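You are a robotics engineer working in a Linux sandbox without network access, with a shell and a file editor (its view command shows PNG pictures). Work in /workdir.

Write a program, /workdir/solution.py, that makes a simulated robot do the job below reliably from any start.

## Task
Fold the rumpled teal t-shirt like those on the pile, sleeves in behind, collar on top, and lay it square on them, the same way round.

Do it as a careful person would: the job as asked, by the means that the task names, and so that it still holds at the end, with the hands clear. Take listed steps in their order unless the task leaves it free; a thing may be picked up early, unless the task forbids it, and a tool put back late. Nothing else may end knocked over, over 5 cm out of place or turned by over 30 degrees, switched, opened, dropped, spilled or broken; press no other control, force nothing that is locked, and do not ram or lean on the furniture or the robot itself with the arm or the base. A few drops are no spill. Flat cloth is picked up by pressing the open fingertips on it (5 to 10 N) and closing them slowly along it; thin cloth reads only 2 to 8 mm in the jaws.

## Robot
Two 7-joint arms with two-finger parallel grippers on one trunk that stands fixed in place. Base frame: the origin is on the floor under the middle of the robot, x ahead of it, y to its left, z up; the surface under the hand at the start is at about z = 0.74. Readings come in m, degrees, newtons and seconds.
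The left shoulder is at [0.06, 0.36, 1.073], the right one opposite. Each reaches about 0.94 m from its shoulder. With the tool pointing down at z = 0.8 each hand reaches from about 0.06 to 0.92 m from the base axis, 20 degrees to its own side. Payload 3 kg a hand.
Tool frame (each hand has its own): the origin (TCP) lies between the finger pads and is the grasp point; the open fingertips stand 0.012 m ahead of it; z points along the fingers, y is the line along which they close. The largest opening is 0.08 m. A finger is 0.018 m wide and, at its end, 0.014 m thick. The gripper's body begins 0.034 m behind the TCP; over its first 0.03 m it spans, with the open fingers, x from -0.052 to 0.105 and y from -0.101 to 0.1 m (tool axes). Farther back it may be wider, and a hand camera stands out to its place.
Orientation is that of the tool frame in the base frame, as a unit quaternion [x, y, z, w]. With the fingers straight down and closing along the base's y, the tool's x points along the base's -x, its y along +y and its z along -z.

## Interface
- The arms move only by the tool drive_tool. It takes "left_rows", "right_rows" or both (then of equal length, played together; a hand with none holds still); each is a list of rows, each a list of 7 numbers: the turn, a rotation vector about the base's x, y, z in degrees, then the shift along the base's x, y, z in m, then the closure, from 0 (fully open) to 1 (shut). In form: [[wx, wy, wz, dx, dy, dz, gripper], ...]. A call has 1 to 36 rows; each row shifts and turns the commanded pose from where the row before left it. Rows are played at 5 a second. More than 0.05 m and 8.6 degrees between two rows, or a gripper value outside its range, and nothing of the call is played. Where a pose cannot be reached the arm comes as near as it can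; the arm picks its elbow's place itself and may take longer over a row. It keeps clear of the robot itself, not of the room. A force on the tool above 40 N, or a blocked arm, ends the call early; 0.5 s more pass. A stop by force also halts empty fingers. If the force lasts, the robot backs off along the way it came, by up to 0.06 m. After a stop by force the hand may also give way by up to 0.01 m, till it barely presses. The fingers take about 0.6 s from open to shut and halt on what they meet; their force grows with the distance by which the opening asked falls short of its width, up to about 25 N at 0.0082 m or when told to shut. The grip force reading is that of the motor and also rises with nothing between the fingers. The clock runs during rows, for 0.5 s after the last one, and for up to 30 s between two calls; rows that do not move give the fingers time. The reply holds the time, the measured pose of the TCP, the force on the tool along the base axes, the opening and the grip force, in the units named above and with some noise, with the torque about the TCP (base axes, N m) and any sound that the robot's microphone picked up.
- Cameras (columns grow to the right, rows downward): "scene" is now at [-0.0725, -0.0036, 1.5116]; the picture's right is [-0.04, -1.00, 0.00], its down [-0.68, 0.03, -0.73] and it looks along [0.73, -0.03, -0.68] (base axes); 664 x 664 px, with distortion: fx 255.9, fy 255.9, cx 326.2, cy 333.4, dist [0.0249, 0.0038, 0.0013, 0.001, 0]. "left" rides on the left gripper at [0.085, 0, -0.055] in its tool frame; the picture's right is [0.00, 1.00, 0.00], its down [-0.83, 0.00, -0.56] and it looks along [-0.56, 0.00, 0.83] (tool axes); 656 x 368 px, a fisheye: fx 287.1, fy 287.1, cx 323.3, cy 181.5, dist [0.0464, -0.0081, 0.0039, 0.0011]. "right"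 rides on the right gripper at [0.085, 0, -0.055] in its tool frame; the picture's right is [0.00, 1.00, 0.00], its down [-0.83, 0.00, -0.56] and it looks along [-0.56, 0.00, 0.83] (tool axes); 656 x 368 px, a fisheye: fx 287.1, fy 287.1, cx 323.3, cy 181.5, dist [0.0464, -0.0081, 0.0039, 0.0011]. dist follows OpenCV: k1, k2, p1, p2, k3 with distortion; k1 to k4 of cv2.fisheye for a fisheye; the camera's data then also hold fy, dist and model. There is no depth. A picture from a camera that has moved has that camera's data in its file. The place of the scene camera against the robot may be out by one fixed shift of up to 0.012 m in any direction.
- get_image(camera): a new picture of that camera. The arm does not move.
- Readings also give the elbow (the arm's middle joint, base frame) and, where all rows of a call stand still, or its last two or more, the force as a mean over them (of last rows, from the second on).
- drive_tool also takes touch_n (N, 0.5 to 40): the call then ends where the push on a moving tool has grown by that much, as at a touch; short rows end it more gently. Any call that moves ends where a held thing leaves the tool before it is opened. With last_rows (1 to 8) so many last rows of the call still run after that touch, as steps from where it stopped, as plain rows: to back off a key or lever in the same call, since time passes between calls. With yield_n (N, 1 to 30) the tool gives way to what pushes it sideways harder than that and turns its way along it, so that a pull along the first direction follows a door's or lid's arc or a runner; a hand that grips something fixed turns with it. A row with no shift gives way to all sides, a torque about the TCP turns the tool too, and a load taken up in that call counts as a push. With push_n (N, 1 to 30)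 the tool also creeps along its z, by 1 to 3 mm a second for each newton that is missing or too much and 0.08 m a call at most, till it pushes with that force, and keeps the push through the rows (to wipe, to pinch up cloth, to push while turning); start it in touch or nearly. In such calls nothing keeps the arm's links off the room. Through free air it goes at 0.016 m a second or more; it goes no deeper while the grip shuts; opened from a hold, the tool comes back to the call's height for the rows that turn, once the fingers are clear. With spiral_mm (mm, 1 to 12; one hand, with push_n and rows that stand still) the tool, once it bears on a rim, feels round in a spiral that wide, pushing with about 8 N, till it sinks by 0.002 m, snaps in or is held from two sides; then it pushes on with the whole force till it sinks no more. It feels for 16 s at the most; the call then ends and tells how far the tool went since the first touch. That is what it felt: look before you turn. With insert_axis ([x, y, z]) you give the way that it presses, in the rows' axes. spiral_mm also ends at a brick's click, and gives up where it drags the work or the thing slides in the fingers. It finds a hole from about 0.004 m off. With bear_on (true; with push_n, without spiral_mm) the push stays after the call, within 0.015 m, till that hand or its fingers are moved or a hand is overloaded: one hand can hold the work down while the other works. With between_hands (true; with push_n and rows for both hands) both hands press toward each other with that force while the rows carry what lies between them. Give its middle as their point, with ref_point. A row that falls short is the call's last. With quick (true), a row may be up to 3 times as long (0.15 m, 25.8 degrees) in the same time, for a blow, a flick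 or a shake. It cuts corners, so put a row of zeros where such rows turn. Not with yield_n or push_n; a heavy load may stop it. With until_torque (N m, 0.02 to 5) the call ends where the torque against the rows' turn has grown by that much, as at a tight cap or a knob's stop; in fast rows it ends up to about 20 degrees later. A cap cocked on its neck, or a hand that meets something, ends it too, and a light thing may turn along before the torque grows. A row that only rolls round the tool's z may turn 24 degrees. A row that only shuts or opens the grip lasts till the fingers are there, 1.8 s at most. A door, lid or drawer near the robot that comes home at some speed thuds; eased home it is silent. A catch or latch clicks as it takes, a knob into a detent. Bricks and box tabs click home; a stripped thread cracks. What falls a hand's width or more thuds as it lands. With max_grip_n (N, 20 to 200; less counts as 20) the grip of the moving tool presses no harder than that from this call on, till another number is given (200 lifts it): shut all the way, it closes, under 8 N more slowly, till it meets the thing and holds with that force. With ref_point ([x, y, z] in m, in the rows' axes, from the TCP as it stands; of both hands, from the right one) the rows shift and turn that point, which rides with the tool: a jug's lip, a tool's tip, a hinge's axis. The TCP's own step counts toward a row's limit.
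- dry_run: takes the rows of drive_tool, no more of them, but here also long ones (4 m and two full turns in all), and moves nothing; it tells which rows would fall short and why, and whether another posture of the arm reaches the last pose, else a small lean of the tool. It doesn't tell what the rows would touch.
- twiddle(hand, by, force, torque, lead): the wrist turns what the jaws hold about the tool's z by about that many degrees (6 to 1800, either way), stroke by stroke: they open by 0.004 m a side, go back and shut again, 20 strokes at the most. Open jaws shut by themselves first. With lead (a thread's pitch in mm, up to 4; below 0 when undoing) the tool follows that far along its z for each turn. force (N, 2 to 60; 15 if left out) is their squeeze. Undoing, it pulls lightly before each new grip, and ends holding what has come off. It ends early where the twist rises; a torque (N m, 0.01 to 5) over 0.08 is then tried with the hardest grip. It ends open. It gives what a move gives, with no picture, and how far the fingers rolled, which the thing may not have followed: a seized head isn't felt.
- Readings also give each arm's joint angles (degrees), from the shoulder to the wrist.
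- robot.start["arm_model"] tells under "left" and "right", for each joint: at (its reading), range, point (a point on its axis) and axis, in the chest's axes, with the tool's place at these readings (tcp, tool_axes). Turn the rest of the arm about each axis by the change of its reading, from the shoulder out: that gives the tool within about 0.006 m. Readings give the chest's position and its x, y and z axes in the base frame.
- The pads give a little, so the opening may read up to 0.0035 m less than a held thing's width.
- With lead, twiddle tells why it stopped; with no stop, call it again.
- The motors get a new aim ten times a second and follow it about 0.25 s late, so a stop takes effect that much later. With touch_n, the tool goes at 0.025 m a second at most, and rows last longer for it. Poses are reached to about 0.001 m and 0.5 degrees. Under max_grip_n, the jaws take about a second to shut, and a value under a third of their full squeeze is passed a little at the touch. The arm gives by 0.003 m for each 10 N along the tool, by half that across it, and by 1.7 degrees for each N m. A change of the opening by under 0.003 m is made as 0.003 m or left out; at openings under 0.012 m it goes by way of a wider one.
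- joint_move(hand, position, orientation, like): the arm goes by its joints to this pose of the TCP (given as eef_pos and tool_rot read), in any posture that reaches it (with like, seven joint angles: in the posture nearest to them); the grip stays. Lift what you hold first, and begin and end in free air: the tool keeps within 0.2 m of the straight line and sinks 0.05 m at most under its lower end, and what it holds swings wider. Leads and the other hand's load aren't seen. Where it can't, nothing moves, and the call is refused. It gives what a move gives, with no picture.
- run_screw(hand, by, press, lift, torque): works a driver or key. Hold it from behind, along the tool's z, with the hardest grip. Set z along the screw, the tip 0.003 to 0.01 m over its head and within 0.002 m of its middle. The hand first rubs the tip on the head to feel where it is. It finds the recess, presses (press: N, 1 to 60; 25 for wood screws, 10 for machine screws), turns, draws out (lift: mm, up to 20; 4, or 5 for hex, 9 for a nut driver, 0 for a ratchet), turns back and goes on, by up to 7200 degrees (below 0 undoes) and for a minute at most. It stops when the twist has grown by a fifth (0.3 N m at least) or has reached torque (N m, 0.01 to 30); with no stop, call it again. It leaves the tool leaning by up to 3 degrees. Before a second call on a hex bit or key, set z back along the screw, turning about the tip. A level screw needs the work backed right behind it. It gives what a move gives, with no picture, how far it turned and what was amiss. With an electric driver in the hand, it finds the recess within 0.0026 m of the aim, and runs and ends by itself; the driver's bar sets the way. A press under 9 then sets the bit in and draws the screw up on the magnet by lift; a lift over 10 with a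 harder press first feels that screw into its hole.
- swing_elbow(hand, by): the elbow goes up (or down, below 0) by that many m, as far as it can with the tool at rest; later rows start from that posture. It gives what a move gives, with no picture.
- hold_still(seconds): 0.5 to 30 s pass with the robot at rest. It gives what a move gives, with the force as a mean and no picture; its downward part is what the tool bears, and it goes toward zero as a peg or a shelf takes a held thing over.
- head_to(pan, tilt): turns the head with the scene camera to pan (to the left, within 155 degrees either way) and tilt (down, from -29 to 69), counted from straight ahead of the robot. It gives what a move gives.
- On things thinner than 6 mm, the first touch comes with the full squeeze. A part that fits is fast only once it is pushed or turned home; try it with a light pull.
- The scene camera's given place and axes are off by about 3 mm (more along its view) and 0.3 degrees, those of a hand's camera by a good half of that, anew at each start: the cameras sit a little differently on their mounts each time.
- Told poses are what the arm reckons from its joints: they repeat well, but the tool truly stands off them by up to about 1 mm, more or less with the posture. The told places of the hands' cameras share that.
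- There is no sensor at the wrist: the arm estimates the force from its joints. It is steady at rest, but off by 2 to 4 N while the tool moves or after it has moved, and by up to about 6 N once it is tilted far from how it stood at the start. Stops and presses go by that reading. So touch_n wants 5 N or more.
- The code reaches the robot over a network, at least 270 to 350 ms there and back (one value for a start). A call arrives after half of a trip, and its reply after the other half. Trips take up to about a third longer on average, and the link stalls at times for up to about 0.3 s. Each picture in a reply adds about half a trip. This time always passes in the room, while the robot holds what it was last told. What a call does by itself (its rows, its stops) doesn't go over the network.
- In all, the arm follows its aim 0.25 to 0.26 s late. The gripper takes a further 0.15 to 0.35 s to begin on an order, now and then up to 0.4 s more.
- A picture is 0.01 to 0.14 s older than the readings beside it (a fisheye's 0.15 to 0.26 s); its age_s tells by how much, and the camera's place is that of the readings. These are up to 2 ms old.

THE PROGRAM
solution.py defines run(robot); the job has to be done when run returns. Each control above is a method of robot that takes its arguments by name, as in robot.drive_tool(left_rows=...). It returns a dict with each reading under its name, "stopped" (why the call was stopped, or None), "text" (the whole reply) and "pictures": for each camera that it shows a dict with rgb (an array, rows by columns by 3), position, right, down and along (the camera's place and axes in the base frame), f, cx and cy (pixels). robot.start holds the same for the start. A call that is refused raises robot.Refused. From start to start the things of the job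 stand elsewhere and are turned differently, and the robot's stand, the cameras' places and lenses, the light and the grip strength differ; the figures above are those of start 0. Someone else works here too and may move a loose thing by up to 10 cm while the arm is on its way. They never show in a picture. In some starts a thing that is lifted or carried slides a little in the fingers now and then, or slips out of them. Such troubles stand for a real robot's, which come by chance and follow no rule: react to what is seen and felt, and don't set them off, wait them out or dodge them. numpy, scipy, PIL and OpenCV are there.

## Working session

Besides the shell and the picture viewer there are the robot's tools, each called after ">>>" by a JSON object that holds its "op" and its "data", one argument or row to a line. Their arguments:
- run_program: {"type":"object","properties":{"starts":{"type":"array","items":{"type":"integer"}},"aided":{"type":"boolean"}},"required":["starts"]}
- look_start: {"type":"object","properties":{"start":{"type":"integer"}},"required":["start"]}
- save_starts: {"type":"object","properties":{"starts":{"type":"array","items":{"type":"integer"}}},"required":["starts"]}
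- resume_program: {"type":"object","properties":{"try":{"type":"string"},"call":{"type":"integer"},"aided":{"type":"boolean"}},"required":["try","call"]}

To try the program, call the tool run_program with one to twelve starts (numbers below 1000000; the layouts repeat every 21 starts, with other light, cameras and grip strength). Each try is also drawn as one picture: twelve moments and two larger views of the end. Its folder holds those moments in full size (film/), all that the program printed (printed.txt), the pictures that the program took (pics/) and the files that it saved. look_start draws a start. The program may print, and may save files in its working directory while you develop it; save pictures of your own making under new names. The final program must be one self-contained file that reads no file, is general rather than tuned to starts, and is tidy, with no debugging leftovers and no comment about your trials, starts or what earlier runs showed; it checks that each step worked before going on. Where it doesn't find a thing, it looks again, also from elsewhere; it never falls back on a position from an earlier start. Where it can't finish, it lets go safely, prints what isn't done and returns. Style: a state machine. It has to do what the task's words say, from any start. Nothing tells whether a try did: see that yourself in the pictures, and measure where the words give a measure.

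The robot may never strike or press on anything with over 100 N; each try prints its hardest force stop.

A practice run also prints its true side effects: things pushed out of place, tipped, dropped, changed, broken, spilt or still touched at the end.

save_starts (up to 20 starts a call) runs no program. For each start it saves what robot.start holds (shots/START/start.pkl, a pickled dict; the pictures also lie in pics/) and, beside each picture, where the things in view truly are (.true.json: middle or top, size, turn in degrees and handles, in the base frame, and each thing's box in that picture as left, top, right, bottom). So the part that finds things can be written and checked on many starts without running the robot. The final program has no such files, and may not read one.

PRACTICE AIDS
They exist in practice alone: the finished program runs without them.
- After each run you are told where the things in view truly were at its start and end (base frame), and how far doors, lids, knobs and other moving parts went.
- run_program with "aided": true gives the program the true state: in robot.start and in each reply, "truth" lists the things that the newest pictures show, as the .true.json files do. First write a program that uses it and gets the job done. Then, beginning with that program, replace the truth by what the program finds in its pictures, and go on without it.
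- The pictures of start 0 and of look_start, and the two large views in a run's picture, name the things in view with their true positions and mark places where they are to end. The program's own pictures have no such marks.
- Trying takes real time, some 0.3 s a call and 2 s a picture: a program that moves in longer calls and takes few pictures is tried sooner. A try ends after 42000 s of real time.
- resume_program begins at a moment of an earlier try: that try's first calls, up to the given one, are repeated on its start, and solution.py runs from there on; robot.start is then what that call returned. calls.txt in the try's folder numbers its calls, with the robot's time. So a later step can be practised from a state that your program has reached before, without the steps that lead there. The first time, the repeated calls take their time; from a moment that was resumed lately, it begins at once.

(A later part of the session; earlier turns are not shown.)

View /workdir/dev/o.png

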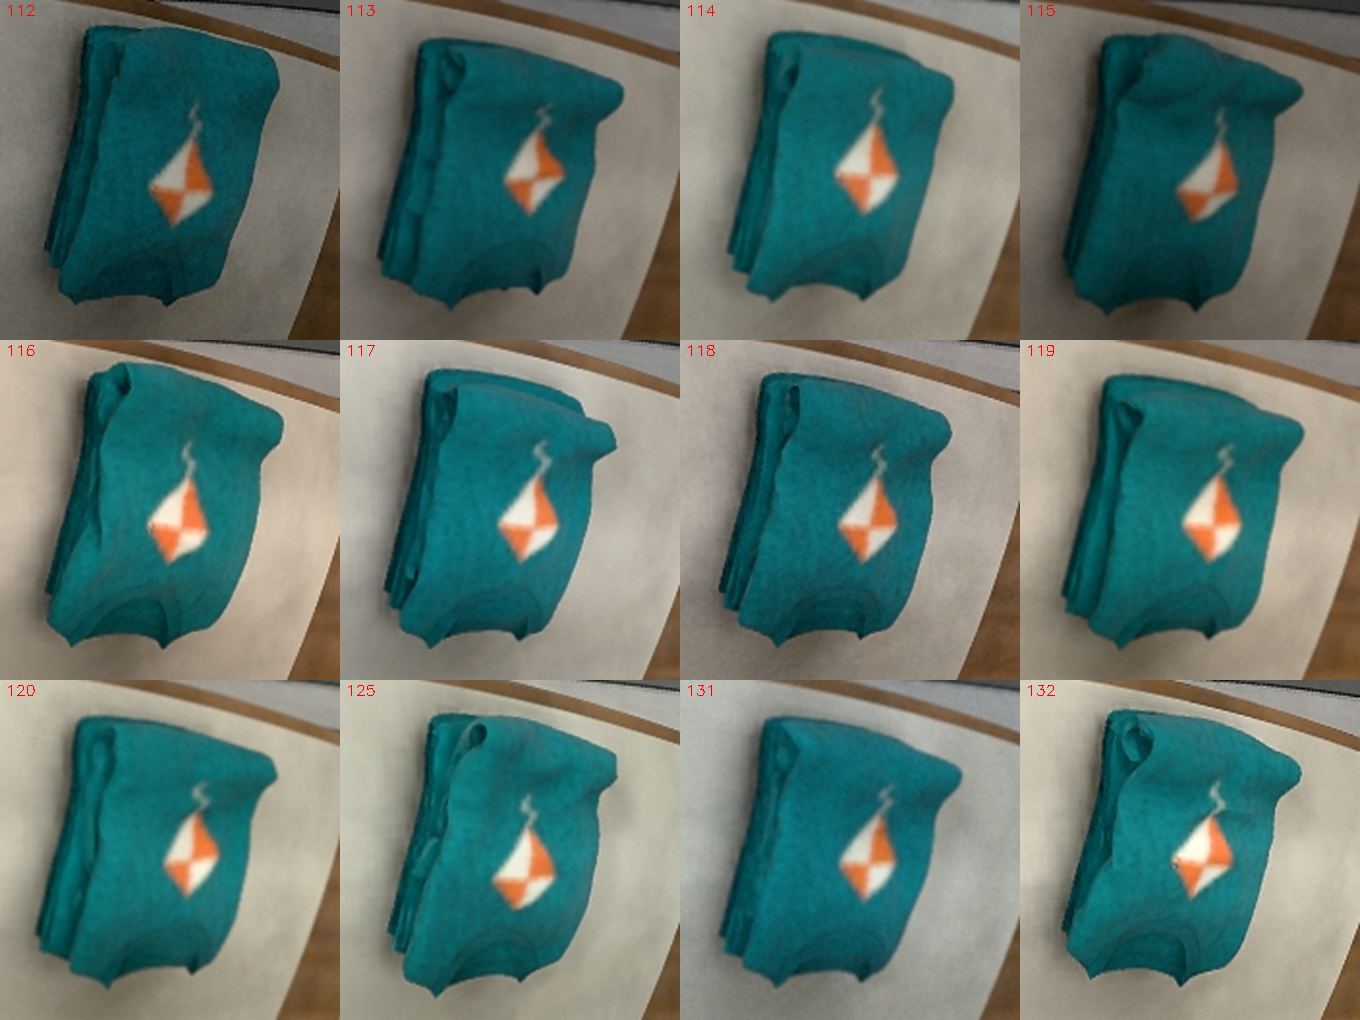

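View /workdir/dev/o1.png

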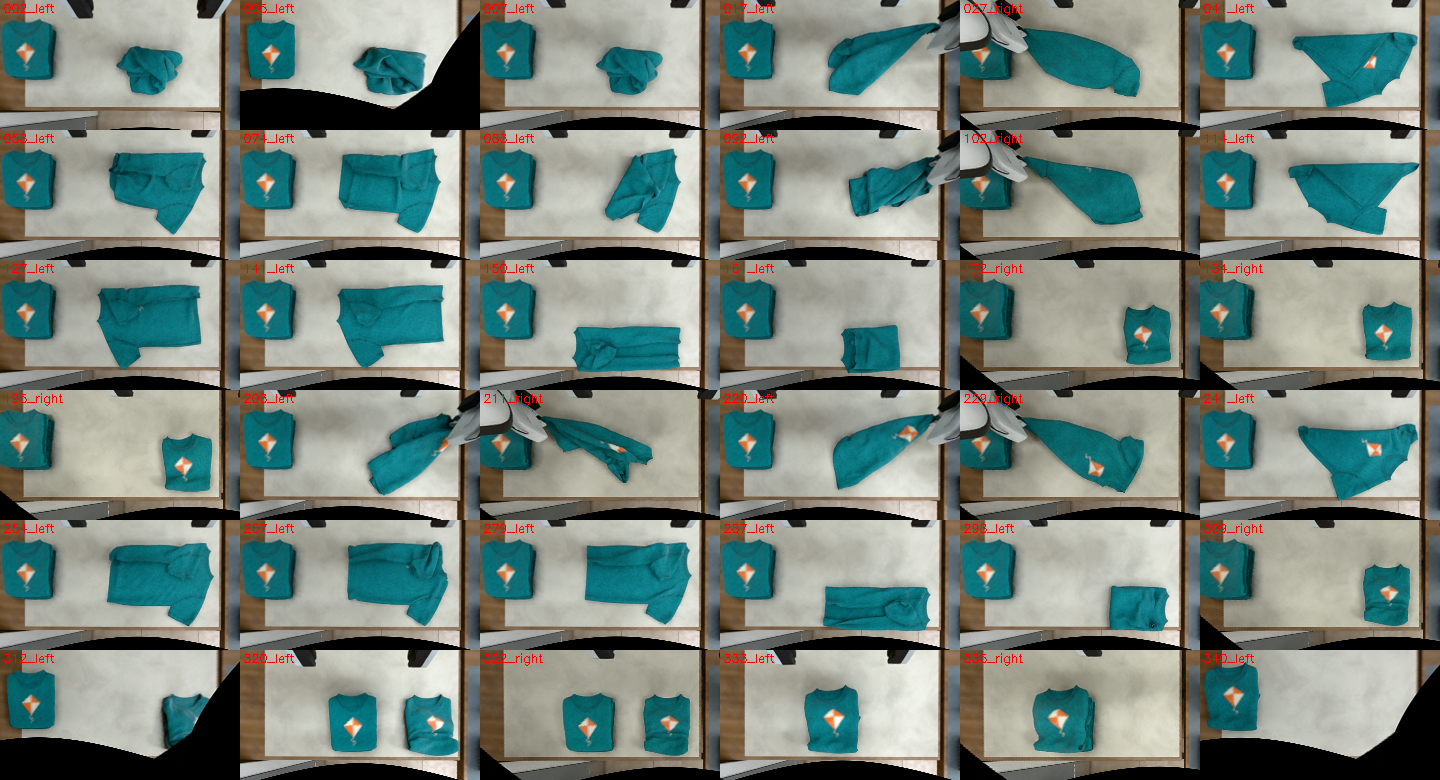

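```bash
cd /workdir; cmp solution.py runs/034_start132/solution.py && echo identical; grep -nE '^(import|from) ' solution.py; grep -nE '\bopen\(|imread|imwrite|pickle|truth|\.note\(|TODO|debug|trial' solution.py; grep -n 'print(' solution.py; grep -nE '^\s*#' solution.py; tail -4 solution.py; cat runs/034_start*/printed.txt | sort | uniq -c
```

```text
identical
6:from itertools import product
8:import cv2
9:import numpy as np
10:from scipy import ndimage
11:from scipy.spatial.transform import Rotation
757:                print(f'Setback: {why}')
759:        print('Not done: ' + '; '.join(self.undone) + '.' if self.undone else 'The shirt lies folded on the pile.')
18:# Half of a flat t-shirt: (out from the middle line, down from the neck), in m.
55:# ---------------------------------------------------------------- seeing
376:# ---------------------------------------------------------------- moving
377:#
378:# A pose is [x, y, z, yaw, lean x, lean y, opening]: the tool points down, is turned by yaw
379:# (0: camera toward the robot) and leans so that the fingers point along the lean (degrees).
641:# ---------------------------------------------------------------- the job
658:# How far a crease forms short of the middle of the way that the held edge travels.
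664:# A folded shirt grows a little as it hangs, and its hem has to stay hidden behind the front.
677:# For a push on each edge of the pile: its bearing and the hand's yaw against the pile's axis, the lean along the
678:# push, the height at which the fingertips meet the lowest shirt squarely, and how hard the pile has to be steered.
761:    # ---- places
820:    # ---- looking
913:    # ---- handling
1055:    # ---- states


def run(robot):
    Job(robot).run()
     12 The shirt lies folded on the pile.
```

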